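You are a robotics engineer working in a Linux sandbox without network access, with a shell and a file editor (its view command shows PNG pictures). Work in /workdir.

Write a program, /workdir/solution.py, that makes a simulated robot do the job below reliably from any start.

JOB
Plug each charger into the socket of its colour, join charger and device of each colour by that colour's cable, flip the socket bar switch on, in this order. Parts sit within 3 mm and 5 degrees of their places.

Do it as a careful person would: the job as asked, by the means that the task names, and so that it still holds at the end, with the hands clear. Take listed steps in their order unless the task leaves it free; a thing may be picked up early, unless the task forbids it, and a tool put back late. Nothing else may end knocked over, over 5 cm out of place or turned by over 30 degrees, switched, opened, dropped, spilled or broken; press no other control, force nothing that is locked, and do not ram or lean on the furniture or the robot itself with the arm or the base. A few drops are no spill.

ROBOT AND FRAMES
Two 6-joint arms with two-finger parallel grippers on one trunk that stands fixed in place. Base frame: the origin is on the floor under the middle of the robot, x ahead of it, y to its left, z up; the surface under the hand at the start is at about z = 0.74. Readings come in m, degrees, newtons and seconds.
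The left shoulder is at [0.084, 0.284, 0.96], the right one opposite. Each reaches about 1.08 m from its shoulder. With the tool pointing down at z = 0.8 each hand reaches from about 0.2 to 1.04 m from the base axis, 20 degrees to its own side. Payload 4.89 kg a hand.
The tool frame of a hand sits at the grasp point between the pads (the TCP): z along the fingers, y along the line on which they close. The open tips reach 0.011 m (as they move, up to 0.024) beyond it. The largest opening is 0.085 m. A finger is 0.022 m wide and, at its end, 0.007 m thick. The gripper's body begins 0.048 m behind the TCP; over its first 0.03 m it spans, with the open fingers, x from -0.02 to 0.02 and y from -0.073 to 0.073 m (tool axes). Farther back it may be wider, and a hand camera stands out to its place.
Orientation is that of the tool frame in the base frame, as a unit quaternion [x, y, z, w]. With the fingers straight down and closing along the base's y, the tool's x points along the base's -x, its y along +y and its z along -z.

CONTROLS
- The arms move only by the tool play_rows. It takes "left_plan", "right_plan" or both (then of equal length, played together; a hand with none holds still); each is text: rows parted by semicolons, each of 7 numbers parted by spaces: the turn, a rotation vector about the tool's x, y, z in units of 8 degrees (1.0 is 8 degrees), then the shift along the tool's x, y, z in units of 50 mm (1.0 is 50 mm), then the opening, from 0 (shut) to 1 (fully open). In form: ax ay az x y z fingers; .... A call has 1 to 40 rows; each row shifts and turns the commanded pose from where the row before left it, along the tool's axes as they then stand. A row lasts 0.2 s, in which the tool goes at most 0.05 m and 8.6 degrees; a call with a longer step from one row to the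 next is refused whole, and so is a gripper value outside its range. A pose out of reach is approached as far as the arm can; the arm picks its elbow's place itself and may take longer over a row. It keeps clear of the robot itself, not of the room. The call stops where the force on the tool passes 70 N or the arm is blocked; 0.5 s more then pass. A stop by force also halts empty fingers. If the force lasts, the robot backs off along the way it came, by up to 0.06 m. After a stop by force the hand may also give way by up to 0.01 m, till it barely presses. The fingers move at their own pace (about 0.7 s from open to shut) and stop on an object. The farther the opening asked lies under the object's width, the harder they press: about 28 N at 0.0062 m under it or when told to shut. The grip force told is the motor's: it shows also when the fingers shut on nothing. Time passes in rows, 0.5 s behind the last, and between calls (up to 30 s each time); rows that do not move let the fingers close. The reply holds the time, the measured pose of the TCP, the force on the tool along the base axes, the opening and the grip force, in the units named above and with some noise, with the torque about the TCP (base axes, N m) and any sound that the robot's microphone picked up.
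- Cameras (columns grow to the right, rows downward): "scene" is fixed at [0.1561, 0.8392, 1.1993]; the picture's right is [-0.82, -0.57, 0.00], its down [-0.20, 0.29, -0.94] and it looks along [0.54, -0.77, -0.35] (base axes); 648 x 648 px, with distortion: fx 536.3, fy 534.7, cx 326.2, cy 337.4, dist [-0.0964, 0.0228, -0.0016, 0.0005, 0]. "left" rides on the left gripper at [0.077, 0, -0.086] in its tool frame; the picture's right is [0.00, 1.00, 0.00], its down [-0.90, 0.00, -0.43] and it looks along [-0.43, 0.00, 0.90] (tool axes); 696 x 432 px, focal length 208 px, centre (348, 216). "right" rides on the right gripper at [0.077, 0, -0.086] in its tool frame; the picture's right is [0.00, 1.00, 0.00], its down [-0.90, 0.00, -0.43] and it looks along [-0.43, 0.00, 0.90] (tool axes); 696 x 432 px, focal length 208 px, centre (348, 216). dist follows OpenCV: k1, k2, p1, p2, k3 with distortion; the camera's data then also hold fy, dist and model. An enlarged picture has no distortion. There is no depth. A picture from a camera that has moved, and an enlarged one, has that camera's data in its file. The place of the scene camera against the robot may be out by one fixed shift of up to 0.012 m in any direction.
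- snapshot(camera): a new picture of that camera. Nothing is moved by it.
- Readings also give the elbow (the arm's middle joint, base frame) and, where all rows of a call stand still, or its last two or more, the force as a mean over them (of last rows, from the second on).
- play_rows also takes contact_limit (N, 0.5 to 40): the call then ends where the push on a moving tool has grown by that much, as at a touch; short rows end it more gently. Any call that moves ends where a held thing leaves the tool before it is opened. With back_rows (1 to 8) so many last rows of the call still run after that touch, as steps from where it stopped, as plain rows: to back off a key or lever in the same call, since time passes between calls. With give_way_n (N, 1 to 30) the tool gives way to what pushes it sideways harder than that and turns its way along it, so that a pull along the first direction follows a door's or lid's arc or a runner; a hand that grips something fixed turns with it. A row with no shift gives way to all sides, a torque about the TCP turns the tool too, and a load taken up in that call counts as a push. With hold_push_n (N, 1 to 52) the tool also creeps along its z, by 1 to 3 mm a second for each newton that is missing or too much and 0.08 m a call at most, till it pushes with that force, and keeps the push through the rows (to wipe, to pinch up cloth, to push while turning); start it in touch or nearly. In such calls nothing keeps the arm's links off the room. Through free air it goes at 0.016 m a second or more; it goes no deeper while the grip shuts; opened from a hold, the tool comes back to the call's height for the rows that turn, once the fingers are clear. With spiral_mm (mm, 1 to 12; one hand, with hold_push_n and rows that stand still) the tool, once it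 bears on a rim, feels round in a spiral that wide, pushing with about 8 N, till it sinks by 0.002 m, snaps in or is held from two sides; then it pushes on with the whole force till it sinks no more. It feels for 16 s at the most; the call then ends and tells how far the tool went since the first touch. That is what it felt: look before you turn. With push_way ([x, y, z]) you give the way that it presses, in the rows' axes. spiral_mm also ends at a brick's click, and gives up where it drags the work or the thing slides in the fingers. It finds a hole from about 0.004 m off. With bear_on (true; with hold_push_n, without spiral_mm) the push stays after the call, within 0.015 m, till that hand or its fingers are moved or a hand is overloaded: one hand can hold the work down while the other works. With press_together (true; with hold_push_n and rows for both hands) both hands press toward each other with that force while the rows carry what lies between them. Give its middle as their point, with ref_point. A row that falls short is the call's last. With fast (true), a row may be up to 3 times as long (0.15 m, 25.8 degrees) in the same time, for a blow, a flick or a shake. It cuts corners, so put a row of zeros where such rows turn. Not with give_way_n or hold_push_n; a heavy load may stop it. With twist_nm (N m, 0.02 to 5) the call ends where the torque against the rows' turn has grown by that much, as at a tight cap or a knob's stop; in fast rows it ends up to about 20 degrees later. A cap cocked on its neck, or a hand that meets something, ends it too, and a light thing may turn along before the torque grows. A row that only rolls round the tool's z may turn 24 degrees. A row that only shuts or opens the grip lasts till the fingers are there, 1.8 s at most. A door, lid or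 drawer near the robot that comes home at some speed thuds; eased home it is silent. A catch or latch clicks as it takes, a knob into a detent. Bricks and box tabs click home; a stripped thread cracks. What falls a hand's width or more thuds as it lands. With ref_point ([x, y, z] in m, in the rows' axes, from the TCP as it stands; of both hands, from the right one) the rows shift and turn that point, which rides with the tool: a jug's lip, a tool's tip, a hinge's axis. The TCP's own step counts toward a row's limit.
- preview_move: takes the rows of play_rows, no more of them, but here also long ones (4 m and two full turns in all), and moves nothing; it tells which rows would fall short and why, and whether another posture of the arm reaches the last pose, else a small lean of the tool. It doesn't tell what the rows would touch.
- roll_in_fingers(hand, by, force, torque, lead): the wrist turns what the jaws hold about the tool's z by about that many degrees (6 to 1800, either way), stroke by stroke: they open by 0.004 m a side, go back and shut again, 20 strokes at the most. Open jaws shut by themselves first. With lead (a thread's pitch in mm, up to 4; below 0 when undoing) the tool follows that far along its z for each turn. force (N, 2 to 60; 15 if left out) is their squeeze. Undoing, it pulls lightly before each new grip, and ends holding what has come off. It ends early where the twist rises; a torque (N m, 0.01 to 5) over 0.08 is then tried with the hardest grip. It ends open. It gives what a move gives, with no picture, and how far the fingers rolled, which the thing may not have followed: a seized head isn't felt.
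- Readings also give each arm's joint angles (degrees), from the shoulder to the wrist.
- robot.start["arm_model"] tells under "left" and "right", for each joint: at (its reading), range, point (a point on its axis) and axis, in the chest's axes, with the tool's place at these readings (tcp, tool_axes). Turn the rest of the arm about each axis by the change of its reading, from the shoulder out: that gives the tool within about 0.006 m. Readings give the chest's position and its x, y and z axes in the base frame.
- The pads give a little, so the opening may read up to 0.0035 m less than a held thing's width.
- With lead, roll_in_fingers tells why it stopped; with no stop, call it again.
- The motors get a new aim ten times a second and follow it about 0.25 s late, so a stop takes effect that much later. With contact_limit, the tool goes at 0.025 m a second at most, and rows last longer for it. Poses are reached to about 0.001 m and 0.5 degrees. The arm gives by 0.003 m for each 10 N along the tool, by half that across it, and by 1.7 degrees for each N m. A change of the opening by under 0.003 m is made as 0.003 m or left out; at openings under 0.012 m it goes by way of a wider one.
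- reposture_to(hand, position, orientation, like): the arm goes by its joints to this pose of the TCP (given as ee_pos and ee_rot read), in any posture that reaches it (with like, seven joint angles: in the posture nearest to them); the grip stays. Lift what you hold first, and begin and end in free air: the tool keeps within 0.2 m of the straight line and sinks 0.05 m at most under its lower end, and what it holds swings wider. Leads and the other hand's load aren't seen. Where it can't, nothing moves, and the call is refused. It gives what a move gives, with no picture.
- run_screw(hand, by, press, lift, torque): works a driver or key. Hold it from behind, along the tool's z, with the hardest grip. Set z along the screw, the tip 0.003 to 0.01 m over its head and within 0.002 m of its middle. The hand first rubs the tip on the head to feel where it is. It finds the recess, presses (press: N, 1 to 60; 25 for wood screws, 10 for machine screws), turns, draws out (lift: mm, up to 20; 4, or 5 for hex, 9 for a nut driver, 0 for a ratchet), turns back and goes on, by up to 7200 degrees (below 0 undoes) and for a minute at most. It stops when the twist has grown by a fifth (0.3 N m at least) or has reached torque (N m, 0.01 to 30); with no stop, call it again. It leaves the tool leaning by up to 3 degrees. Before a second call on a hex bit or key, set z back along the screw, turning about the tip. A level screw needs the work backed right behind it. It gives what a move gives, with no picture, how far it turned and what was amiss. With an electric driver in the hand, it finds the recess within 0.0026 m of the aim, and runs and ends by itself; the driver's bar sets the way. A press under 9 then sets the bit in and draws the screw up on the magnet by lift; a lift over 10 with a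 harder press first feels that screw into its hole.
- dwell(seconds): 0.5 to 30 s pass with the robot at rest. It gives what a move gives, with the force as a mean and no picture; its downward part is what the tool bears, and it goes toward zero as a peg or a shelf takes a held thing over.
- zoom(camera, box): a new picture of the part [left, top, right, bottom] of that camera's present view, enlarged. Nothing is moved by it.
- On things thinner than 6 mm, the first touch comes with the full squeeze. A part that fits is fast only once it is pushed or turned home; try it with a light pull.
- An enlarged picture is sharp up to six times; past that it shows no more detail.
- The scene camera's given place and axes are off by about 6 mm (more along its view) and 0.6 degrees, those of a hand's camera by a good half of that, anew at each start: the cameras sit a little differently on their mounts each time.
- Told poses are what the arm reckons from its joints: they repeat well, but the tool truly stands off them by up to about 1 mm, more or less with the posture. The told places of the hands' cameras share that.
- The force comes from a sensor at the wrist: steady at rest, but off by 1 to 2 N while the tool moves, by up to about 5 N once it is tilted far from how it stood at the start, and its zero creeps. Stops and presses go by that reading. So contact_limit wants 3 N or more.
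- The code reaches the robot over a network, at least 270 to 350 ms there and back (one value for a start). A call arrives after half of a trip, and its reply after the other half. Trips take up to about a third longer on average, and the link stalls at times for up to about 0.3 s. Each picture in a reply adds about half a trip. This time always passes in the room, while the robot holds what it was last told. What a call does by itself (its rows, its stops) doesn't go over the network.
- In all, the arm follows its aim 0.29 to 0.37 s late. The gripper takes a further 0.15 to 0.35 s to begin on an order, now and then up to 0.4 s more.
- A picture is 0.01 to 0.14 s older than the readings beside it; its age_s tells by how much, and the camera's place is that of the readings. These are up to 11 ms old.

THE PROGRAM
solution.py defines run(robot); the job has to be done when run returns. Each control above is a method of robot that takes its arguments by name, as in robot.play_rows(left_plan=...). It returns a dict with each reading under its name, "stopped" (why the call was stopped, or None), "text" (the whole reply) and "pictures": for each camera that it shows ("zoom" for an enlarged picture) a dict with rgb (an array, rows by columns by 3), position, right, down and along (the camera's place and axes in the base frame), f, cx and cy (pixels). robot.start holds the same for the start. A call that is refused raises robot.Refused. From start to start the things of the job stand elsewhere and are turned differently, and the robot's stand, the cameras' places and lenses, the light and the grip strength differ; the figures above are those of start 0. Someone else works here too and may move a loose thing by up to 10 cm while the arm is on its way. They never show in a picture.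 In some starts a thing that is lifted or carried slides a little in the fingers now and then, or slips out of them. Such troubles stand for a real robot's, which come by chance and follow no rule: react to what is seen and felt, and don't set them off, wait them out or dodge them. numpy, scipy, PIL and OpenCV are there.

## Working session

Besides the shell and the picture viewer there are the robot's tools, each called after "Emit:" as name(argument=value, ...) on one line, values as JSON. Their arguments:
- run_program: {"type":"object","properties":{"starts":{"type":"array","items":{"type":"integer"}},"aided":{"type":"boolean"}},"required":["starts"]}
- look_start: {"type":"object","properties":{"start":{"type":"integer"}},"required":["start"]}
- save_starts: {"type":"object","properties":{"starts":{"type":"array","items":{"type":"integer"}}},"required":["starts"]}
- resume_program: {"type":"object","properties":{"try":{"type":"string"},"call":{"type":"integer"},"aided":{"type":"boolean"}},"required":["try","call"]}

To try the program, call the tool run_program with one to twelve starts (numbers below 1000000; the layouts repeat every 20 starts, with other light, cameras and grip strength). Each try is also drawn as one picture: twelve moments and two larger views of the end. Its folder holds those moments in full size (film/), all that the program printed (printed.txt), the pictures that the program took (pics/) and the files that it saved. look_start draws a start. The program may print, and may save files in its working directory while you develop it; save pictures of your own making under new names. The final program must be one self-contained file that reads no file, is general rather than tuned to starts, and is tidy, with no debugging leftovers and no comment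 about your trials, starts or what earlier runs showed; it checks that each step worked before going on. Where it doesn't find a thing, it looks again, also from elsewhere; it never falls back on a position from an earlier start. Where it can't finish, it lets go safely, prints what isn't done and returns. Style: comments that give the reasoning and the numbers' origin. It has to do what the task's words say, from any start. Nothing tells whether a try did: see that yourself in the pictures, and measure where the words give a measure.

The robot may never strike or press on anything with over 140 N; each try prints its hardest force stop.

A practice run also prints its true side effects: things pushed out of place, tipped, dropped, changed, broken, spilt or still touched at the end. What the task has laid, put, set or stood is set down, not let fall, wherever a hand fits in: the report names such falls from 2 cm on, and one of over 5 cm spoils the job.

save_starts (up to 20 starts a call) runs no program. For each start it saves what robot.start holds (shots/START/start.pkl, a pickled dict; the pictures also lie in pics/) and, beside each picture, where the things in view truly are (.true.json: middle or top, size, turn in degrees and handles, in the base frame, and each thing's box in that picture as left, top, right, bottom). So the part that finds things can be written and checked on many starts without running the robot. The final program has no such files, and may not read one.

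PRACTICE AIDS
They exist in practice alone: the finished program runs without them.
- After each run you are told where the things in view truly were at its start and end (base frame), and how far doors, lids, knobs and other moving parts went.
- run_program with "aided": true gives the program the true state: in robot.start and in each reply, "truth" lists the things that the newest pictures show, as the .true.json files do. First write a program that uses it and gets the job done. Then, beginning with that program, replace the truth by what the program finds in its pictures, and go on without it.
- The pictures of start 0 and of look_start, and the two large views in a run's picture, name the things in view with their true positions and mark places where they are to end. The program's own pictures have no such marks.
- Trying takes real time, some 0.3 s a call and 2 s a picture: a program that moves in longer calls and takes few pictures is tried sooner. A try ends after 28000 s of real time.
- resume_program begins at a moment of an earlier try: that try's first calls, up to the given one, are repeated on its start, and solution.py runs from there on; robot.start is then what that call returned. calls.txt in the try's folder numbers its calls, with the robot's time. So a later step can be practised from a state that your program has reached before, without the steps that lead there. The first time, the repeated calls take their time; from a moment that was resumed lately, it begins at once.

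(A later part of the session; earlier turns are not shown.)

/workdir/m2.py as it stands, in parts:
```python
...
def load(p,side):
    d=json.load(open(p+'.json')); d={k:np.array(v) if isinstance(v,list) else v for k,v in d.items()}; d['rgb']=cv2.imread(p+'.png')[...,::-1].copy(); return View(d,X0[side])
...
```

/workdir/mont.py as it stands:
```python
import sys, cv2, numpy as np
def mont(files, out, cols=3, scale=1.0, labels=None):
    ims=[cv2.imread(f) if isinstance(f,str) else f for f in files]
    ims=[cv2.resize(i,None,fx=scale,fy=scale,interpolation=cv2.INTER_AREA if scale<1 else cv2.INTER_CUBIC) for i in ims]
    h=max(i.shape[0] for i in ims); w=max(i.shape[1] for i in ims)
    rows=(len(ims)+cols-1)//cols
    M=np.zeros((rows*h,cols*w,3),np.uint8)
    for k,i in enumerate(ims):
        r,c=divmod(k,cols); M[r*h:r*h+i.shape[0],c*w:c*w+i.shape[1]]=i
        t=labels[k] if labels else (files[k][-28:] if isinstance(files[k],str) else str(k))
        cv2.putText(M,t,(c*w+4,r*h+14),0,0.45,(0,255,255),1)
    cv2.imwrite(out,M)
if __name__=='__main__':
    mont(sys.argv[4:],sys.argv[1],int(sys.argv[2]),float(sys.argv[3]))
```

```bash
cd /workdir; for s in 20 40 60; do echo == $s; grep -v -e '^. cal' -e '^\.\.\.' -e '^$' runs/013_start$s/printed.txt | cut -c1-150 | awk -v s=$s '{ if (s==20 || /fit|rel|snap|hold|offset|mount/) print }' | head -100; done
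```

```text
== 20
mount [-0.93 -4.55 -2.15  1.64  2.58 -0.23] sd [0.44 0.68 0.47 1.62 1.49 0.44] tracks 126 per view [126  67   8  14   8  44] med 0.12
l  t 23.7 [831.3 -50.3 800.9] e [ 0.3 -0.4  0.3] [ 0.1  0.1 -0. ] F [-0.6  1.5 -1.6] o 0.0  
[14.2, 60.2, 0.0, 65.2, 149.9, 56.9, 106.3]
l touch t 26.1 [831.3 -49.5 794.3] e [ 0.3  0.4 17.7] [ 0.1  0.1 -0.2] F [-0.9  1.2 -0.3] o 0.0 stopped in row 8 (left hand): the force on the tool ch
hold 27.6 [831.4 -49.3 793.9] [-5.01  2.01 18.55] []
   fit port [ 697.15 -227.65  779.97    0.58   -0.      0.14] med 0.51 support 0.99 84
   fit lying [ 654.3  -230.73  746.62   90.2     0.46   -2.54] med 0.29 support 0.94 216
r touch t 44.0 [ 655.1 -233.1  768.1] e [0.8 0.1 7.5] [-0.3 -0.  -0. ] F [-0.4  0.5  0.8] o 21.6 stopped in row 6 (right hand): the force on the tool 
r  t 45.3 [ 653.9 -233.7  769. ] e [-0.4 -0.5 -0.3] [ 0.4 -0.1 -0. ] F [-0.1  0.1  0.1] o 21.6  
r fingers 0 -> 12.4 28.1 [ 653.6 -233.5  769.1] [-0.03  0.34  0.48] 
   fit grip [ 654.09 -231.72  746.86   90.12   -1.04   -0.05] med 0.25 support 0.89 75
   rel [-1.62 -0.41 22.25] [-0.04 -1.44  0.19]
r  t 51.9 [ 668.2 -227.3  802.3] e [-0.3 -0.1  0.1] [-0.2  0.1  0.3] F [-0.2  0.2  0. ] o 12.4  
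   fit hand [ 671.1  -227.71  779.06    0.76    1.25   -0.08] med 0.26 support 0.84 67
   rel [-2.34 -0.29 23.31] [ 0.42 -0.13  0.27]
   fit port2 [ 697.15 -227.83  779.95    0.      0.01   -0.  ] med 0.11 support 1.00 44
holder [-6.9, 2.5, 44.2] [0.8317, -0.0493, 0.7938]
offset 0 [-1.41  0.14  0.33]
push 0.5 [-0.01  0.24  0.53] [-0.23 -0.11 -0.34] [-2.39  0.79  0.44] 
push 2.0 [0.49 0.24 0.53] [-0.23 -0.23 -0.34] [-4.21  0.44  1.3 ] 
push 3.5 [ 1.09 -0.26  0.63] [-0.23 -0.46 -0.23] [-6.06  1.29  2.05] 
push 5.0 [ 1.79 -0.06  0.53] [-0.23 -0.46 -0.34] [-8.89 -0.17  2.91] 
push 6.5 [2.89 0.14 0.93] [-0.23 -0.57 -0.34] [-10.63   0.27   2.45] 
push 8.0 [3.49 0.04 0.73] [-0.23 -0.69 -0.35] [-13.27   0.41   2.82] 
push 9.5 [ 6.99 -0.26  0.73] [-0.23 -0.46 -0.34] [-9.3  -0.06  2.04] ['heard: snap']
r more t 68.5 [ 683.4 -227.5  804. ] e [-3.9 -0.3  0.7] [-0.1  0.7  0.2] F [-10.86  -0.32   2.79] o 12.4  
holder [-4.8, 2.1, 43.7] [0.8319, -0.0494, 0.7938]
r ease t 70.6 [ 683.2 -228.   803.6] e [ 0.3 -0.5 -0.4] [-0.1  0.1  0.2] F [-0.1   0.78 -0.37] o 12.4  
r fingers 22 -> 22.4 0.1 [ 682.8 -227.2  803.6] [ 0.15  0.4  -0.09] 
mount [-2.32 -1.7   1.37 -4.06  1.21  2.97] sd [0.15 0.23 0.08 0.93 0.6  0.23] tracks 285 per view [285 163  40  80  49 140] med 0.16
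   fit socket [814.37 260.56 778.03   0.22   0.11   0.23] med 0.56 support 0.88 849
   fit charger [652.33 263.25 774.37 -10.41  -0.48  -0.25] med 0.46 support 0.91 435
l fingers 0 -> 40.0 27.9 [652.1 263.5 784.1] [-0.01  0.01  0.27] 
l  t 113.7 [760.4 261.3 788.9] e [0.3 0.5 0. ] [ 0.  -0.1 -0.1] F [-0.8 -0.3 -1.3] o 40.0  
   fit hand [761.23 260.96 777.77   0.05   0.98   0.41] med 0.32 support 0.81 260
   rel [-0.85 -0.32 11.12] [0.16 1.1  0.52]
l push t 120.7 [787.5 260.5 789. ] e [-5.2 -0.5 -1.3] [0.1 0.6 0. ] F [-19.59   0.54   1.93] o 40.0  ['heard: snap']
l  t 122.2 [787.3 260.5 788.7] e [ 0.8  0.  -0.3] [ 0.2  0.  -0.1] F [-0.35  0.12 -0.19] o 40.0  
l fingers 55 -> 55.1 0.0 [787.2 260.5 788.7] [-0.06  0.04 -0.03] 
   fit seated [786.91 260.64 778.35  -0.01   2.01  -0.17] med 0.48 support 0.56 590
   fit usba [758.29 260.59 777.57   0.05   4.62  -0.05] med 0.13 support 1.00 102
   fit lying [529.83 143.22 747.63  90.29   1.     0.63] med 0.27 support 0.80 281
l touch t 144.0 [530.  140.6 767.2] e [ 0.2 -0.1  5.6] [-0.1 -0.2 -0.3] F [-0.2 -0.4  0.4] o 25.1 stopped in row 10 (left hand): the force on the tool
l  t 145.3 [530.2 140.4 768.2] e [ 0.4 -0.3 -0.2] [0.2 0.1 0.2] F [-0.4  0.  -0.3] o 25.1  
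l fingers 0 -> 15.9 27.9 [530.2 140.4 768.1] [-0.25 -0.07 -0.05] 
   fit grip [530.33 143.6  747.13  91.16   0.67   0.89] med 0.26 support 0.87 116
   rel [-3.11 -0.19 20.98] [0.68 0.43 0.81]
l  t 151.9 [723.5 262.6 798.1] e [-0.1  1.5 -0.5] [0.  0.  0.2] F [-0.1  0.1 -0.3] o 15.9  
   fit hand [727.04 261.76 775.15  -0.33   1.97  -0.83] med 0.11 support 0.84 90
   rel [-3.73 -0.49 22.93] [ 0.1   2.43 -0.03]
   fit port2 [758.29 260.17 777.42   0.03   4.91  -0.03] med 0.13 support 0.89 53
offset 0 [-1.49  0.42 -0.35]
push 0.5 [ 0.21  0.22 -0.25] [-0.01 -2.41 -0.34] [-0.33 -0.35 -0.24] 
push 2.0 [ 0.71  0.22 -0.15] [-0.01 -2.64 -0.34] [-3.36 -0.06  0.6 ] 
push 3.5 [ 0.71  0.02 -0.15] [ 0.   -2.75  0.  ] [-8.77  0.52  1.83] 
push 5.0 [ 0.71  0.02 -0.05] [ 0.   -2.86  0.11] [-13.6    1.22   3.02] 
offset -1 [-0.59  0.02 -1.25]
push 0.5 [ 0.11  0.72 -1.05] [ 0.   -2.18  0.  ] [-0.15 -0.19 -0.16] 
push 2.0 [ 0.61  0.22 -0.95] [ 0.   -2.41  0.  ] [-3.22 -0.65  0.46] 
push 3.5 [ 0.51  0.12 -0.95] [ 0.12 -2.64  0.12] [-8.18  0.53  1.96] 
push 5.0 [ 0.61  0.02 -0.85] [ 0.12 -2.86  0.12] [-12.89   0.89   3.03] 
offset 1 [-1.09  0.02  0.85]
push 0.5 [ 0.31 -0.08  0.95] [ 0.   -2.18  0.  ] [-0.4  -0.31  0.02] 
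push 2.0 [ 0.51 -0.18  1.05] [ 0.   -2.41  0.11] [-3.89  0.13  1.12] 
push 3.5 [ 0.61 -0.18  1.25] [ 0.   -2.98  0.11] [-8.94  0.44  2.15] 
push 5.0 [ 0.71 -0.18  1.25] [ 0.12 -3.21  0.12] [-13.46   0.76   2.96] 
l more t 183.3 [734.6 260.9 802. ] e [-5.7 -0.2  0.4] [0.1 1.1 0.2] F [-19.47  -0.08   4.44] o 15.9  
l ease t 185.3 [734.3 260.9 801.9] e [-0.3  0.  -0.1] [-0.   0.2  0.1] F [-1.29 -0.27  0.01] o 15.9  
pull -1.0 [-1.3  0.1 -0.1] [-0.13 -0.33 -0.05] 
pull -2.0 [-1.3  0.1 -0.1] [-0.1  -0.33 -0.14] 
pull -3.0 [-2.9  0.2  0. ] [ 0.19 -0.31  0.03] 
l fingers 26 -> 25.9 0.1 [731.4 261.1 801.9] [ 0.23 -0.25  0.02] 
== 40
mount [ 0.19  1.2  -5.39 -4.42  0.32 -4.68] sd [0.54 0.96 0.65 3.19 1.86 0.61] tracks 95 per view [95 58  3  9 12 24] med 0.14
hold 27.6 [830.9 -50.  795. ] [-6.29  0.06 20.35] []
   fit port [ 675.42 -228.01  801.73   -0.46   -0.      0.04] med 0.39 support 0.40 80
   fit lying [ 654.4  -225.84  751.08   90.19    1.05   -1.53] med 0.34 support 0.91 216
   fit grip [ 654.03 -226.43  751.5    90.64   -0.39    0.08] med 0.24 support 0.83 75
   rel [-2.77  0.25 17.62] [ 0.32 -0.71  0.41]
   fit hand [ 649.97 -228.66  800.99    0.92    1.98    0.09] med 0.14 support 0.81 67
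   rel [-3.51  0.   18.77] [1.02 1.19 0.56]
   fit port2 [ 675.42 -228.01  802.33    0.01    0.     -0.01] med 0.27 support 0.36 42
holder [-8.5, -1.2, 43.0] [0.8312, -0.0499, 0.7949]
offset 0 [-1.04 -0.24  0.24]
holder [-7.5, -0.6, 42.7] [0.8314, -0.0499, 0.7949]
mount [ 3.38  0.11  7.2   2.93 -2.16 -7.7 ] sd [0.18 0.27 0.12 1.12 0.74 0.34] tracks 145 per view [145  81  18  27  31  62] med 0.09
   fit socket [815.53 259.94 779.77   0.06  -0.08  -0.06] med 1.28 support 0.43 901
   fit charger [653.53 262.76 775.73 -10.51  -0.13   0.28] med 0.29 support 0.97 435
   fit hand [762.55 260.11 780.05  -0.24   0.78   0.37] med 0.22 support 0.83 263
   rel [-0.63  0.05 10.25] [0.1  0.66 0.03]
l push t 136.8 [788.4 259.9 790.9] e [-5.6  0.  -0.2] [ 0.   0.7 -0. ] F [-21.99   2.31   4.01] o 40.0  ['heard: snap']
   fit seated [787.96 259.93 780.73  -0.04   1.22  -0.13] med 0.58 support 0.63 591
   fit usba [759.45 259.97 780.45   0.02   2.83  -0.01] med 0.16 support 1.00 106
   fit lying [530.25 143.71 748.11  90.11   0.68   1.05] med 0.38 support 0.81 296
   fit grip [530.1  143.51 748.52  91.2    0.04   1.18] med 0.15 support 0.76 125
   rel [-2.18 -0.19 20.18] [ 1.2  -0.05  0.94]
   fit hand [727.74 260.95 780.72   0.38   1.19  -0.03] med 0.13 support 0.80 97
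   rel [-2.86  0.03 20.59] [1.4  0.97 0.89]
   fit port2 [759.45 260.11 780.57   0.01   3.51  -0.01] med 0.07 support 0.90 52
offset 0 [-1.69  0.47  0.22]
offset -1 [-1.59  0.07 -0.68]
push 14.0 [ 9.81 -0.13 -0.38] [-1.27 -1.25 -0.82] [-13.48   1.39   2.97] ['heard: snap']
== 60
mount [-0.05 -5.5   0.4   1.68 -6.26  8.74] sd [0.33 0.4  0.27 1.26 1.21 0.42] tracks 107 per view [107  68  10  17  12  42] med 0.17
hold 28.3 [830.2 -49.6 794.8] [-5.74  2.06 20.99] []
   fit port [ 699.39 -227.42  781.81    0.41    0.04    0.1 ] med 0.27 support 1.00 86
   fit lying [ 654.14 -227.24  747.24   90.26    0.6     0.52] med 0.46 support 0.85 220
   fit grip [ 654.4  -227.74  747.26   90.26    0.26    0.14] med 0.28 support 0.82 77
   rel [-2.6  -0.41 22.05] [0.1  0.09 0.14]
   fit hand [ 673.42 -227.98  781.5     0.48    1.2     0.17] med 0.14 support 0.81 67
   rel [-3.32  0.12 22.5 ] [0.48 1.2  0.17]
   fit port2 [ 699.39 -227.33  781.95   -0.      0.03    0.  ] med 0.24 support 1.00 44
holder [-8.2, 2.0, 43.3] [0.8309, -0.0494, 0.7947]
offset 0 [-0.99 -0.36  0.72]
push 11.0 [ 8.31 -0.16 -0.38] [-0.46 -1.6  -0.12] [-9.65 -0.33  1.24] ['heard: snap']
holder [-6.3, 1.5, 43.1] [0.8311, -0.0493, 0.7947]
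mount [ 0.53  0.44  3.58 -1.96  0.43  1.17] sd [0.15 0.24 0.09 0.95 0.61 0.27] tracks 286 per view [286 184  38  52  48 129] med 0.15
   fit socket [814.58 260.27 778.59  -0.02  -0.07   0.  ] med 0.36 support 1.00 865
   fit charger [652.33 263.49 774.82 -10.39  -0.28   0.64] med 0.23 support 0.82 435
   fit hand [761.65 259.58 778.2   -0.3    0.85  -0.59] med 0.39 support 0.77 260
   rel [-1.17 -0.54 11.3 ] [-0.07  0.96 -0.7 ]
l push t 128.5 [787.6 260.4 789.9] e [-5.  -0.3 -1.1] [0.1 0.5 0.2] F [-17.54  -0.18   0.76] o 40.0  ['heard: snap']
   fit seated [787.23 260.47 778.7    0.14   1.75   0.82] med 0.81 support 0.47 591
   fit usba [758.58 260.39 778.04  -0.04   0.02   0.05] med 0.48 support 0.62 104
   fit lying [530.25 143.24 747.24  90.18   1.58   0.32] med 0.28 support 0.87 286
   fit grip [530.54 143.53 747.2   90.7    0.66   0.36] med 0.23 support 0.87 116
   rel [-2.89 -0.05 21.39] [0.46 0.82 0.36]
   fit hand [727.39 259.14 776.66  -0.45   1.89  -0.2 ] med 0.16 support 0.83 88
   rel [-3.96 -0.17 22.88] [ 0.24  2.81 -0.09]
   fit port2 [758.58 260.23 778.24  -0.02   5.54   0.02] med 0.10 support 0.90 50
offset 0 [-1.19  0.16 -0.19]
offset -1 [-1.09 -0.54 -0.69]
offset 1 [-0.79 -0.14  1.01]
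```

```bash
cd /workdir; python3 - <<'E'
import pickle,cv2
from mont import mont
ims=[];lab=[]
for d in ('013_start20','013_start60','013_start40'):
    L=pickle.load(open('runs/%s/log.pkl'%d,'rb'))
    K=[i for i,l in enumerate(L) if l['side']=='left' and l['tag'] in('key','near','in','grip','hand')][1:]
    print(d,[(k,L[k]['tag']) for k in K])
    for k in K[:9]: ims.append(L[k]['pic']['rgb'][:,190:500,::-1].copy()); lab.append('%s %d %s'%(d[-2:],k,L[k]['tag']))
    while len(ims)%9: ims.append(ims[-1]*0); lab.append('')
mont(ims,'v/a.png',9,.7,lab)
E
```

```text
013_start20 [(29, 'key'), (32, 'grip'), (33, 'hand'), (34, 'near'), (35, 'in'), (36, 'near'), (37, 'in'), (38, 'near'), (39, 'in'), (40, 'in')]
013_start60 [(29, 'key'), (32, 'grip'), (33, 'hand'), (34, 'near'), (35, 'in'), (36, 'near'), (37, 'in'), (38, 'near'), (39, 'in'), (40, 'in')]
013_start40 [(29, 'key'), (32, 'grip'), (33, 'hand'), (34, 'near'), (35, 'in'), (36, 'near'), (37, 'in'), (38, 'in')]
```

View /workdir/v/a.png

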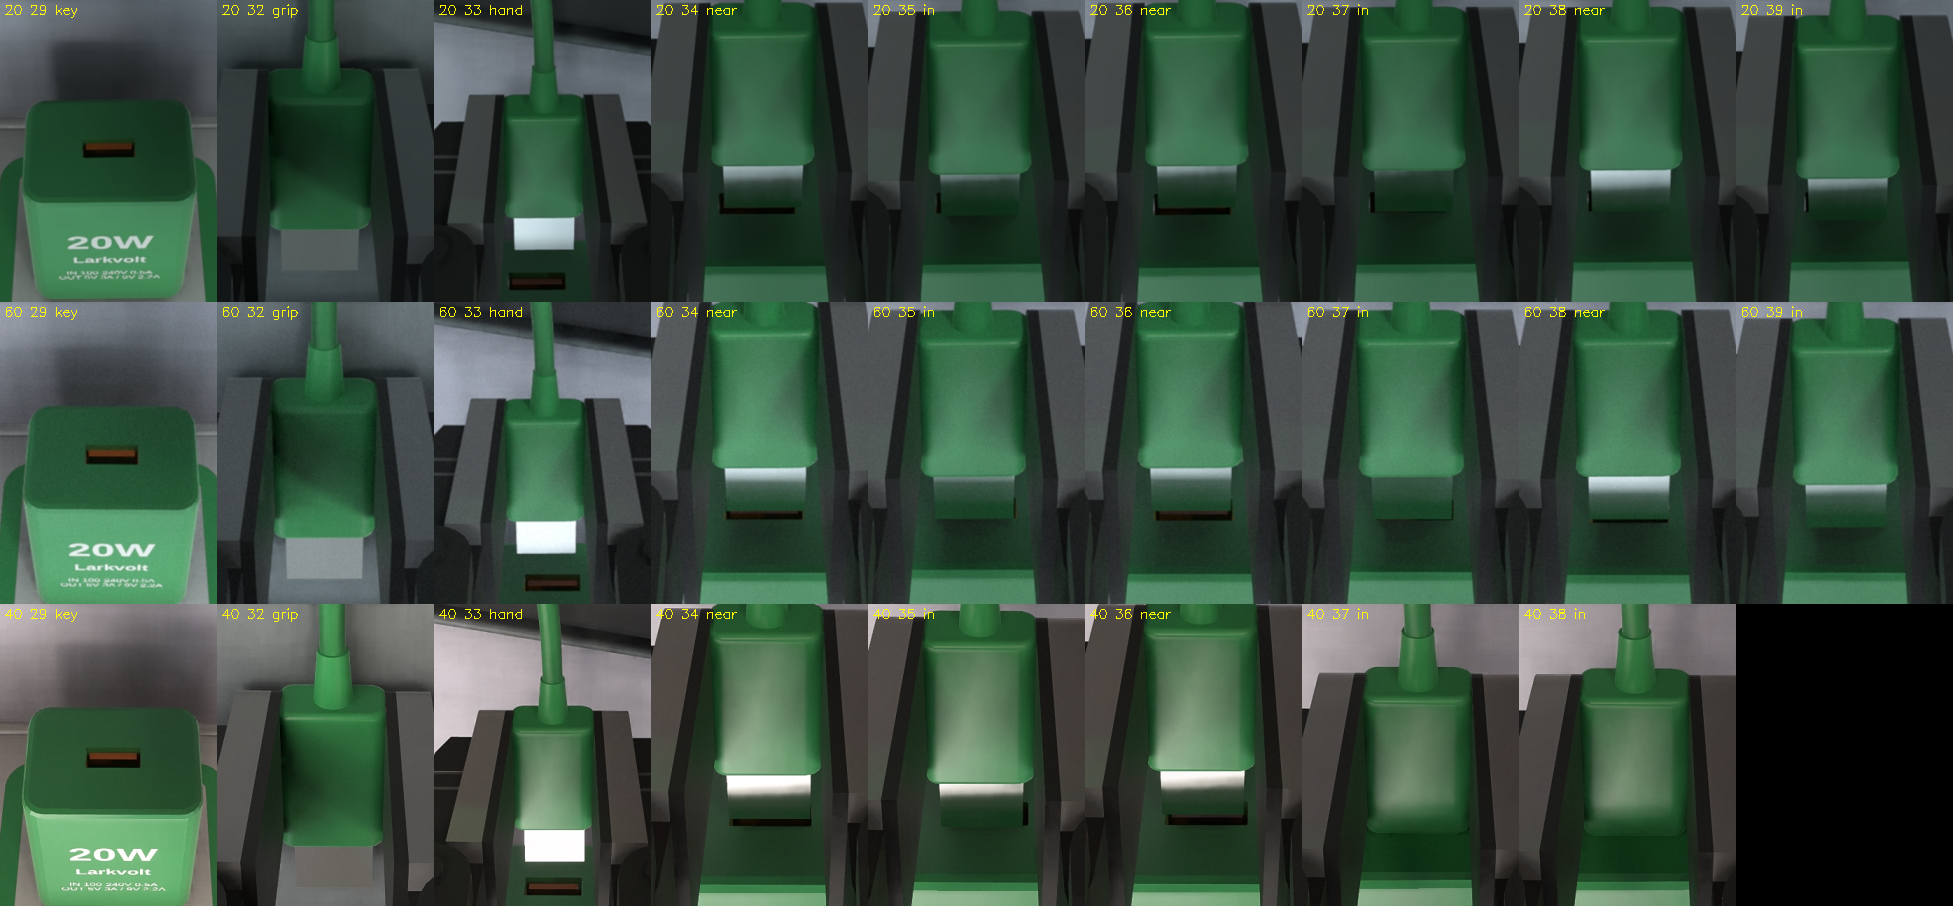

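```bash
cd /workdir; cat > col.py <<'E'
import pickle,json,cv2,numpy as np
from mont import mont
def balanced(rgb):
    im=cv2.GaussianBlur(rgb.astype(np.float32),(0,0),.7); lum=im.mean(2); sat=(im.max(2)-im.min(2))/(im.max(2)+1)
    k=(sat<.25)&(lum>50)&(lum<235); g=np.median(im[k]/lum[k][:,None],0); return im/g,g
ims=[]
for s in range(20):
    st=pickle.load(open('shots/%d/start.pkl'%s,'rb'))
    for cam in ('left','right'):
        rgb=st['pictures'][cam]['rgb']; im,g=balanced(rgb); hsv=cv2.cvtColor(im/255,cv2.COLOR_RGB2HSV)
        T={t['name']:t for t in json.load(open('shots/%d/pics/000_%s.true.json'%(s,cam)))['things']}
        out=[]
        for c in ('red','yellow','green','purple'):
            for n in (' charger',' wide plug'):
                b=T[c+n].get('box')
                if b is None or (n==' charger')!=(cam=='left'): continue
                x,y=(b[0]+b[2])//2,(b[1]+b[3])//2; r=8 if n==' charger' else 2
                h=hsv[y-r:y+r+1,x-r:x+r+1].reshape(-1,3); h=h[h[:,1]>=np.median(h[:,1])]
                out.append('%s %4.0f %.2f %.2f'%(c[0],np.median((h[:,0]+30)%360-30),np.median(h[:,1]),np.median(h[:,2])))
        w=hsv[(hsv[...,0]>15)&(hsv[...,0]<38)&(hsv[...,1]>.35)&(hsv[...,2]>.15)]
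        print(s,cam[0],np.round(g,2),' | '.join(out),'wood',np.round(np.percentile(w[:,0],[10,50,90])),np.round(np.median(w[:,1]),2))
        if cam=='right': ims.append(rgb[60:330,60:640,::-1].copy())
mont(ims,'v/a.png',4,.75)
E
python3 col.py
```

```text
0 l [0.98 0.99 1.04] r    4 0.60 0.76 | y   46 0.73 0.96 | g  133 0.46 0.59 | p  272 0.44 0.69 wood [28. 31. 33.] 0.53
0 r [0.99 0.99 1.03] r    4 0.72 0.60 | y   45 0.76 0.70 | g  135 0.57 0.48 | p  273 0.47 0.48 wood [28. 32. 34.] 0.51
1 l [0.97 0.99 1.04] r    4 0.59 0.71 | y   45 0.75 0.86 | g  130 0.41 0.58 | p  273 0.43 0.60 wood [29. 32. 35.] 0.54
1 r [0.94 1.   1.07] r    4 0.73 0.58 | y   45 0.77 0.64 | g  135 0.58 0.47 | p  273 0.50 0.45 wood [29. 32. 33.] 0.53
2 l [0.92 1.   1.08] r    3 0.58 0.65 | y   44 0.69 0.79 | g  132 0.40 0.57 | p  274 0.35 0.61 wood [29. 32. 35.] 0.54
2 r [0.93 1.   1.08] r    3 0.64 0.52 | y   43 0.74 0.47 | g  134 0.55 0.41 | p  273 0.51 0.37 wood [27. 31. 34.] 0.53
3 l [0.96 0.99 1.05] r    4 0.58 0.87 | y   47 0.67 0.99 | g  130 0.37 0.74 | p  276 0.35 0.77 wood [29. 32. 35.] 0.52
3 r [0.97 0.99 1.04] r    4 0.69 0.67 | y   45 0.78 0.59 | g  134 0.55 0.54 | p  273 0.50 0.41 wood [28. 31. 33.] 0.53
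4 l [1.   0.99 1.01] r    4 0.59 0.73 | y   45 0.75 0.87 | g  130 0.36 0.57 | p  274 0.41 0.60 wood [28. 32. 35.] 0.51
4 r [0.89 1.01 1.1 ] r    3 0.65 0.55 | y   43 0.72 0.57 | g  134 0.55 0.46 | p  273 0.49 0.42 wood [29. 31. 33.] 0.52
5 l [0.99 1.   1.02] r    3 0.65 0.70 | y   46 0.78 0.82 | g  134 0.47 0.54 | p  274 0.47 0.57 wood [29. 32. 35.] 0.52
5 r [0.98 1.   1.03] r    3 0.72 0.59 | y   45 0.77 0.68 | g  134 0.57 0.47 | p  274 0.48 0.49 wood [27. 31. 33.] 0.51
6 l [0.99 1.02 1.  ] r    6 0.47 0.97 | y   57 0.55 1.00 | g  125 0.25 0.96 | p  277 0.39 0.95 wood [28. 32. 34.] 0.48
6 r [0.98 1.02 1.01] r    4 0.70 0.79 | y   46 0.77 0.53 | g  132 0.53 0.64 | p  267 0.50 0.38 wood [27. 33. 35.] 0.48
7 l [0.94 1.   1.06] r    4 0.63 0.60 | y   45 0.74 0.78 | g  127 0.41 0.44 | p  274 0.39 0.51 wood [28. 31. 34.] 0.56
7 r [0.94 1.   1.06] r    4 0.67 0.52 | y   43 0.76 0.55 | g  134 0.54 0.40 | p  274 0.49 0.37 wood [27. 31. 33.] 0.52
8 l [0.96 1.   1.04] r    5 0.52 0.84 | y   47 0.69 0.93 | g  127 0.30 0.73 | p  275 0.31 0.72 wood [28. 32. 35.] 0.54
8 r [0.93 1.01 1.07] r    4 0.62 0.77 | y   44 0.75 0.58 | g  133 0.51 0.64 | p  274 0.50 0.45 wood [27. 31. 34.] 0.53
9 l [0.99 0.99 1.02] r    2 0.55 0.60 | y   45 0.70 0.84 | g  136 0.43 0.46 | p  271 0.43 0.59 wood [31. 35. 37.] 0.48
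9 r [0.99 1.02 0.99] r    3 0.62 0.57 | y   44 0.65 0.58 | g  132 0.52 0.47 | p  273 0.46 0.44 wood [30. 32. 34.] 0.52
10 l [0.88 0.97 1.14] r    5 0.60 0.54 | y   43 0.71 0.72 | g  127 0.41 0.48 | p  277 0.41 0.51 wood [28. 31. 34.] 0.55
10 r [0.91 0.99 1.1 ] r    5 0.66 0.60 | y   42 0.70 0.62 | g  131 0.53 0.46 | p  274 0.46 0.45 wood [28. 32. 34.] 0.54
11 l [0.94 1.   1.07] r    5 0.58 1.03 | y   53 0.56 1.06 | g  130 0.39 0.90 | p  288 0.33 0.89 wood [29. 31. 34.] 0.52
11 r [1.04 0.98 0.99] r    4 0.70 0.83 | y   45 0.75 0.79 | g  133 0.56 0.70 | p  274 0.49 0.59 wood [29. 31. 33.] 0.52
12 l [0.96 1.   1.04] r    3 0.61 0.62 | y   45 0.75 0.75 | g  132 0.44 0.49 | p  273 0.47 0.51 wood [28. 32. 34.] 0.53
12 r [0.94 1.01 1.05] r    3 0.68 0.60 | y   44 0.75 0.69 | g  133 0.55 0.48 | p  274 0.49 0.46 wood [27. 32. 33.] 0.51
13 l [0.97 0.99 1.04] r    4 0.59 0.68 | y   45 0.72 0.78 | g  131 0.43 0.54 | p  272 0.42 0.54 wood [29. 32. 34.] 0.53
13 r [0.96 0.99 1.06] r    4 0.63 0.50 | y   44 0.73 0.47 | g  132 0.49 0.35 | p  273 0.49 0.33 wood [28. 32. 34.] 0.54
14 l [0.93 1.01 1.06] r    5 0.52 0.96 | y   49 0.64 0.99 | g  122 0.27 0.84 | p  280 0.31 0.81 wood [28. 32. 35.] 0.49
14 r [0.92 1.01 1.06] r    4 0.69 0.92 | y   42 0.59 0.65 | g  131 0.53 0.74 | p  276 0.38 0.50 wood [29. 32. 35.] 0.5
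15 l [0.94 0.99 1.07] r    5 0.49 0.79 | y   45 0.72 1.00 | g  126 0.29 0.58 | p  277 0.36 0.65 wood [28. 31. 34.] 0.52
15 r [0.95 0.99 1.06] r    4 0.70 0.68 | y   44 0.77 0.61 | g  133 0.54 0.59 | p  273 0.50 0.43 wood [27. 31. 33.] 0.52
16 l [0.99 1.01 1.  ] r    3 0.58 0.62 | y   44 0.73 0.74 | g  132 0.45 0.53 | p  273 0.40 0.53 wood [29. 32. 35.] 0.54
16 r [0.97 1.02 1.02] r    3 0.70 0.59 | y   44 0.75 0.65 | g  134 0.56 0.46 | p  274 0.48 0.45 wood [27. 31. 33.] 0.51
17 l [0.98 1.02 1.01] r    3 0.63 0.68 | y   45 0.77 0.89 | g  132 0.44 0.51 | p  275 0.44 0.61 wood [30. 33. 35.] 0.52
17 r [0.96 1.02 1.02] r    4 0.75 0.74 | y   44 0.79 0.59 | g  132 0.55 0.67 | p  272 0.50 0.41 wood [28. 32. 33.] 0.5
18 l [1.02 1.01 0.98] r    4 0.59 0.67 | y   45 0.72 0.84 | g  129 0.36 0.55 | p  275 0.37 0.59 wood [28. 32. 35.] 0.52
18 r [0.97 1.   1.04] r    4 0.62 0.45 | y   43 0.73 0.44 | g  131 0.52 0.39 | p  271 0.50 0.31 wood [27. 32. 34.] 0.53
19 l [0.96 1.01 1.03] r    6 0.46 0.99 | y   55 0.49 1.04 | g  126 0.25 0.97 | p  285 0.29 0.94 wood [28. 31. 33.] 0.51
19 r [0.97 0.99 1.04] r    5 0.68 1.03 | y   44 0.72 0.79 | g  134 0.55 0.91 | p  271 0.48 0.58 wood [27. 31. 32.] 0.5
```

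View /workdir/v/a.png

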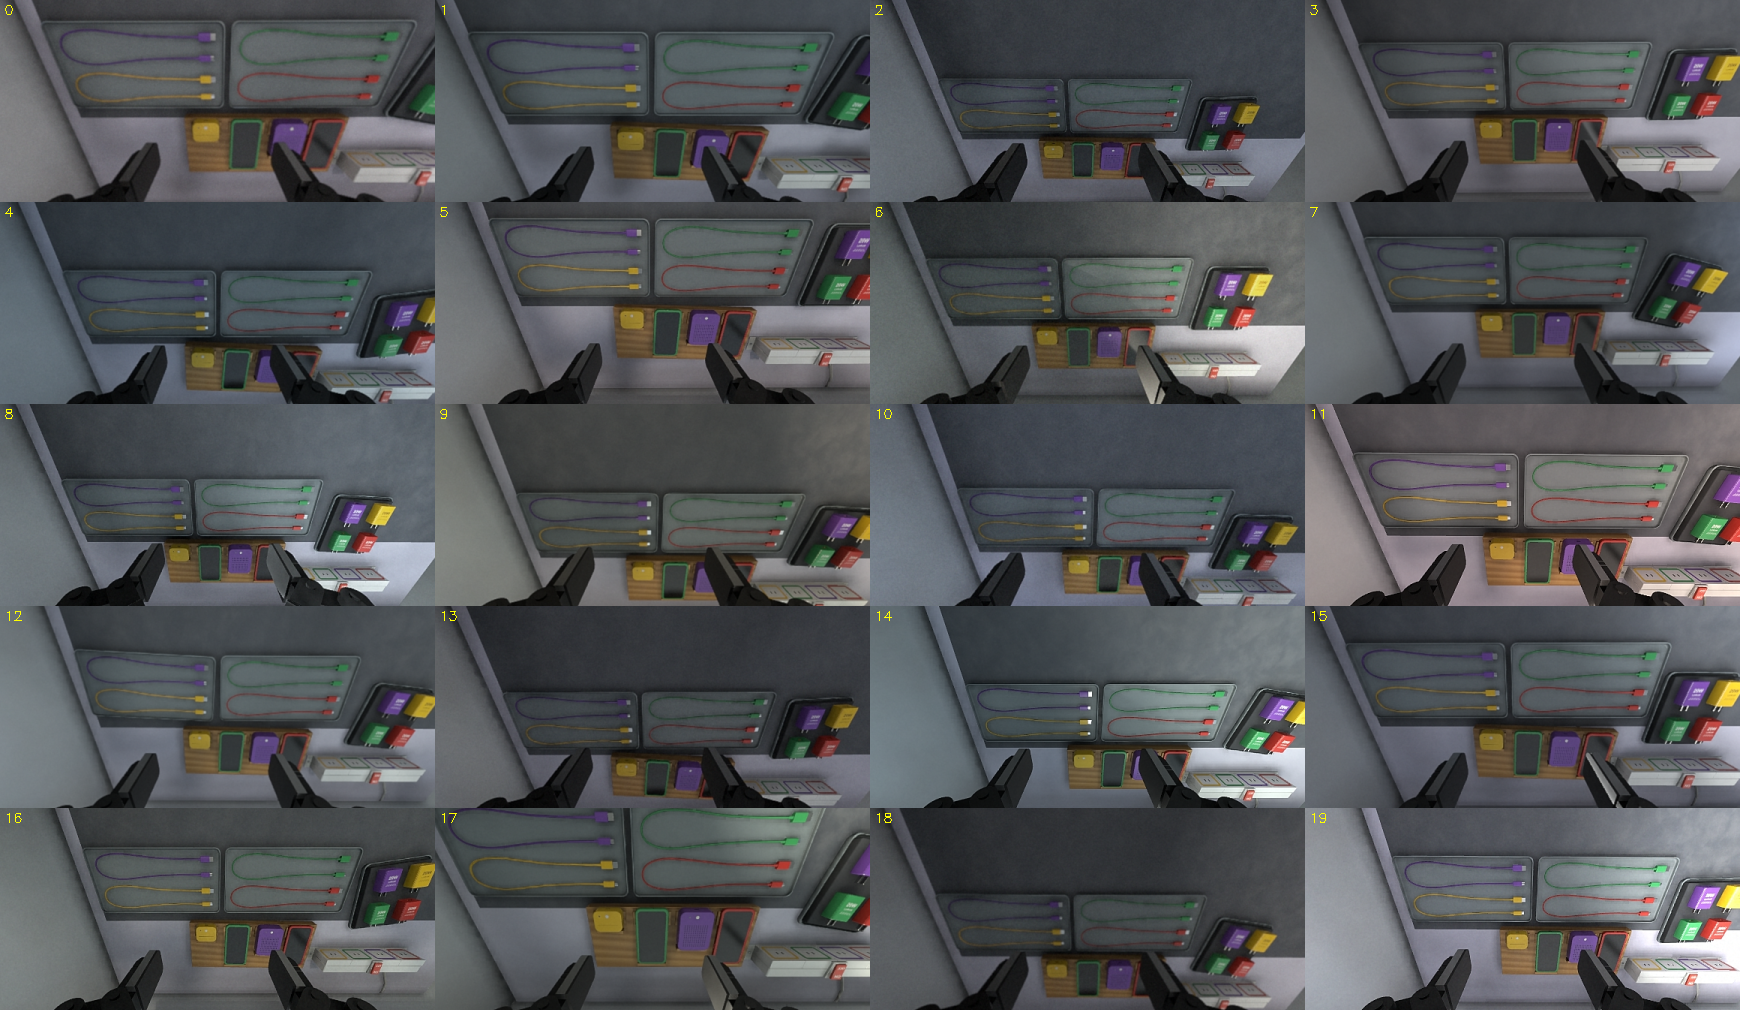

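View /workdir/runs/013_start60/film.png

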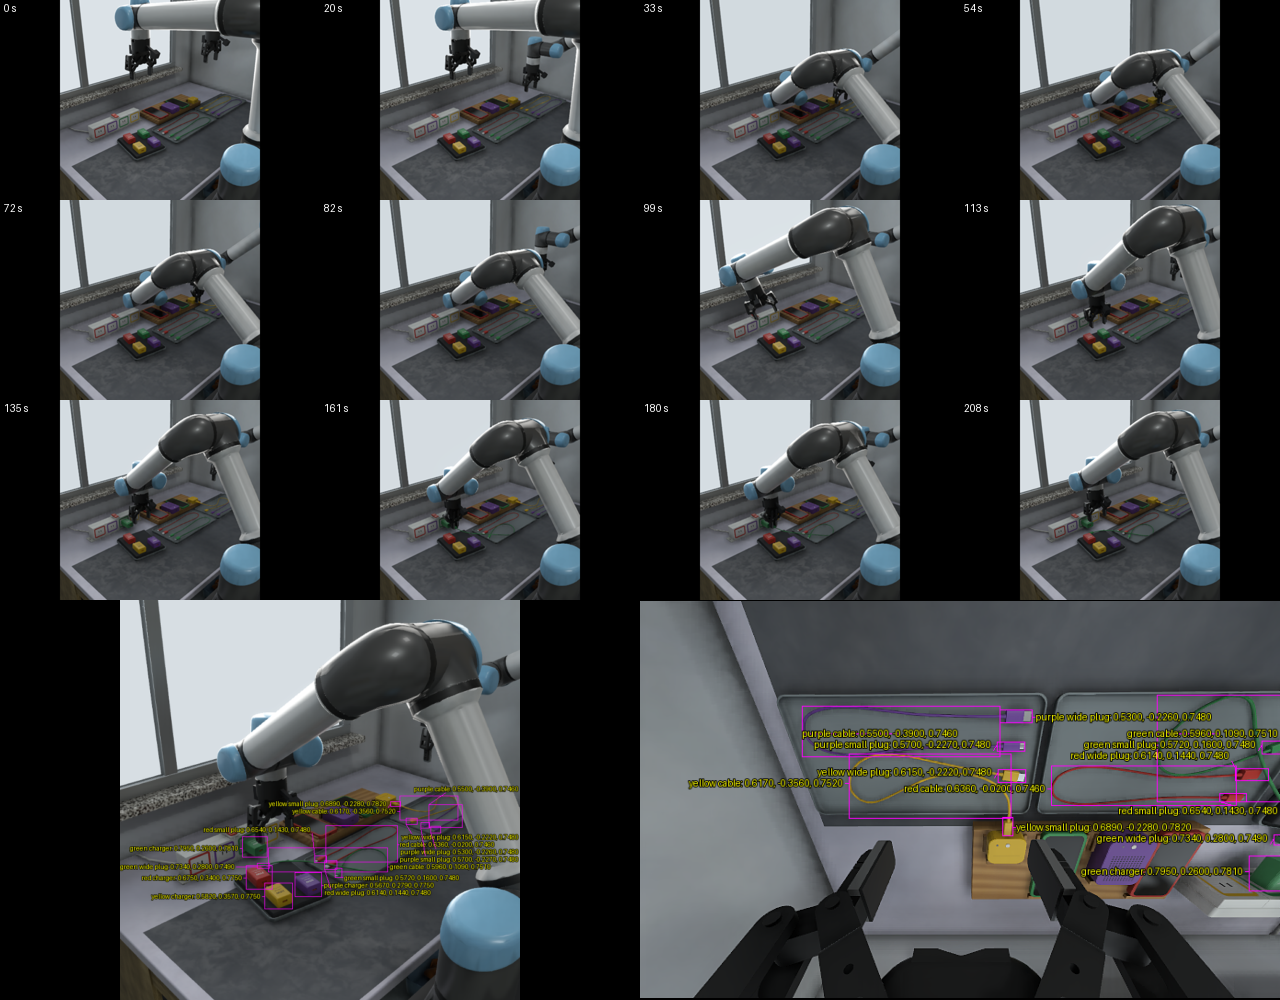

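```bash
cd /workdir; python3 - <<'E'
import pickle,cv2
from mont import mont
ims=[];lab=[]
for d,tags in (('013_start20',('done','port')),('013_start40',('port',)),('011_start20',('switch',))):
    L=pickle.load(open('runs/%s/log.pkl'%d,'rb'))
    for k,l in enumerate(L):
        if l['tag'] in tags: ims.append(l['pic']['rgb'][...,::-1].copy()); lab.append('%s %d %s'%(d,k,l['tag']))
mont(ims,'v/a.png',4,.65,lab)
E
```

```text
(no output)
```

View /workdir/v/a.png

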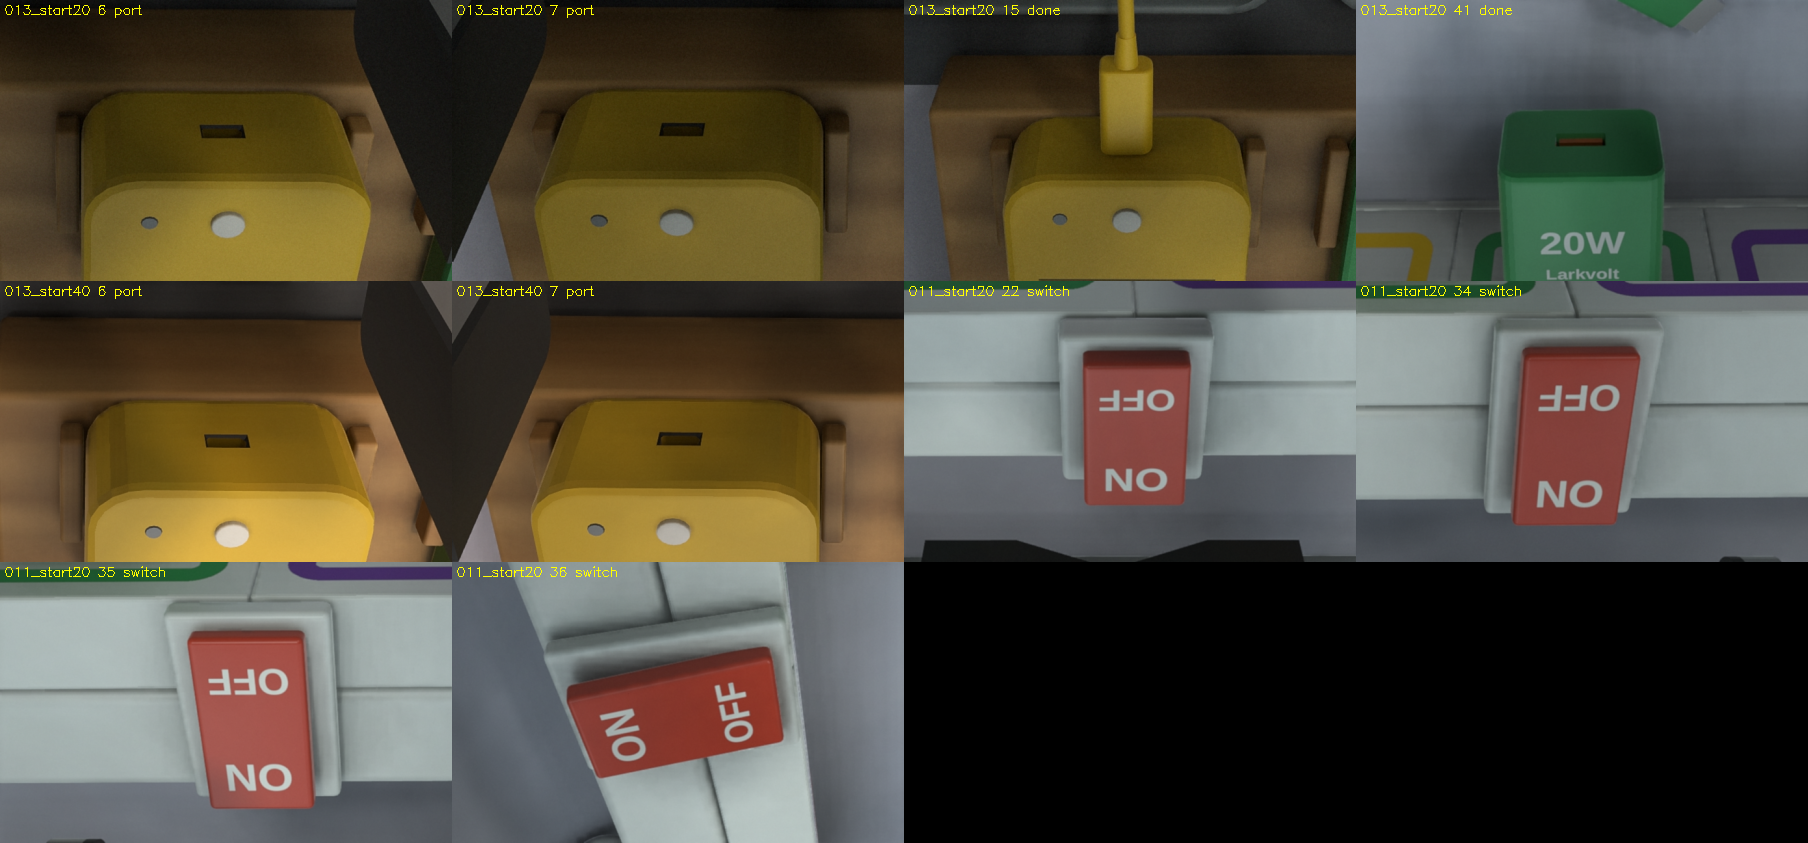

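```bash
cd /workdir; cat > kin.py <<'E'
import sys; sys.path.insert(0,'src')
from core import *
st=pickle.load(open('shots/0/start.pkl','rb')); AM=st['arm_model']
CH=np.array([0,0,960.])
def fk(side,q):
    m=AM[side]; J=m['joints']; R=np.eye(3); t=np.zeros(3); pts=[]; ax=[]
    for j,a in zip(J,q):
        p=np.array(j['point'])*1000; Rj=Rot.from_rotvec(np.array(j['axis'])*np.radians(a-j['at'])).as_matrix()
        pts.append(R@p+t+CH); ax.append(R@np.array(j['axis'])); t=t+R@(p-Rj@p); R=R@Rj
    return R@(np.array(m['tcp'])*1000)+t+CH,R@np.array(m['tool_axes']).T,np.array(pts),np.array(ax)
def ik(side,p,R,q0=None):
    q0=np.array(q0 if q0 is not None else [j['at'] for j in AM[side]['joints']],float)
    def res(q):
        a,B,*_=fk(side,q); return np.r_[a-p,Rot.from_matrix(B.T@R).as_rotvec()*300,(q-q0)*1e-4,(q[2]-q0[2])*10 if len(q)==7 else 0]
    s=least_squares(res,q0); return s.x,np.abs(s.fun[:6]).max()
if __name__=='__main__':
    print(AM['left'])
E
python3 kin.py
```

```text
{'at': [-10.07, 17.09, 0.0, 87.05, 104.15, 89.99, -10.08], 'range': [[-170.0, 170.0], [-95.0, 112.0], [0.0, 0.0], [2.0, 164.0], [-66.0, 273.0], [-170.0, 170.0], [-175.0, 175.0]], 'point': [[0.06, 0.42, 0.0], [0.0841, 0.2841, 0.0], [0.0841, 0.2841, 0.0], [0.1842, 0.435, 0.4062], [0.5585, 0.5014, 0.3105], [0.5807, 0.3764, 0.3105], [0.6792, 0.3939, 0.2105]], 'axis': [[0.0, 0.0, -1.0], [-0.1749, 0.9846, 0.0], [0.0, 0.0, 0.0], [-0.1749, 0.9846, 0.0], [0.1749, -0.9846, 0.0], [0.9846, 0.1749, 0.0002], [-0.0002, 0.0001, 1.0]], 'slides': [False, False, False, False, False, False, False], 'tcp': [0.6792, 0.3939, 0.0684], 'tool_axes': [[-1.0, 0.0002, -0.0002], [0.0002, 1.0, -0.0001], [0.0002, -0.0001, -1.0]]}
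```

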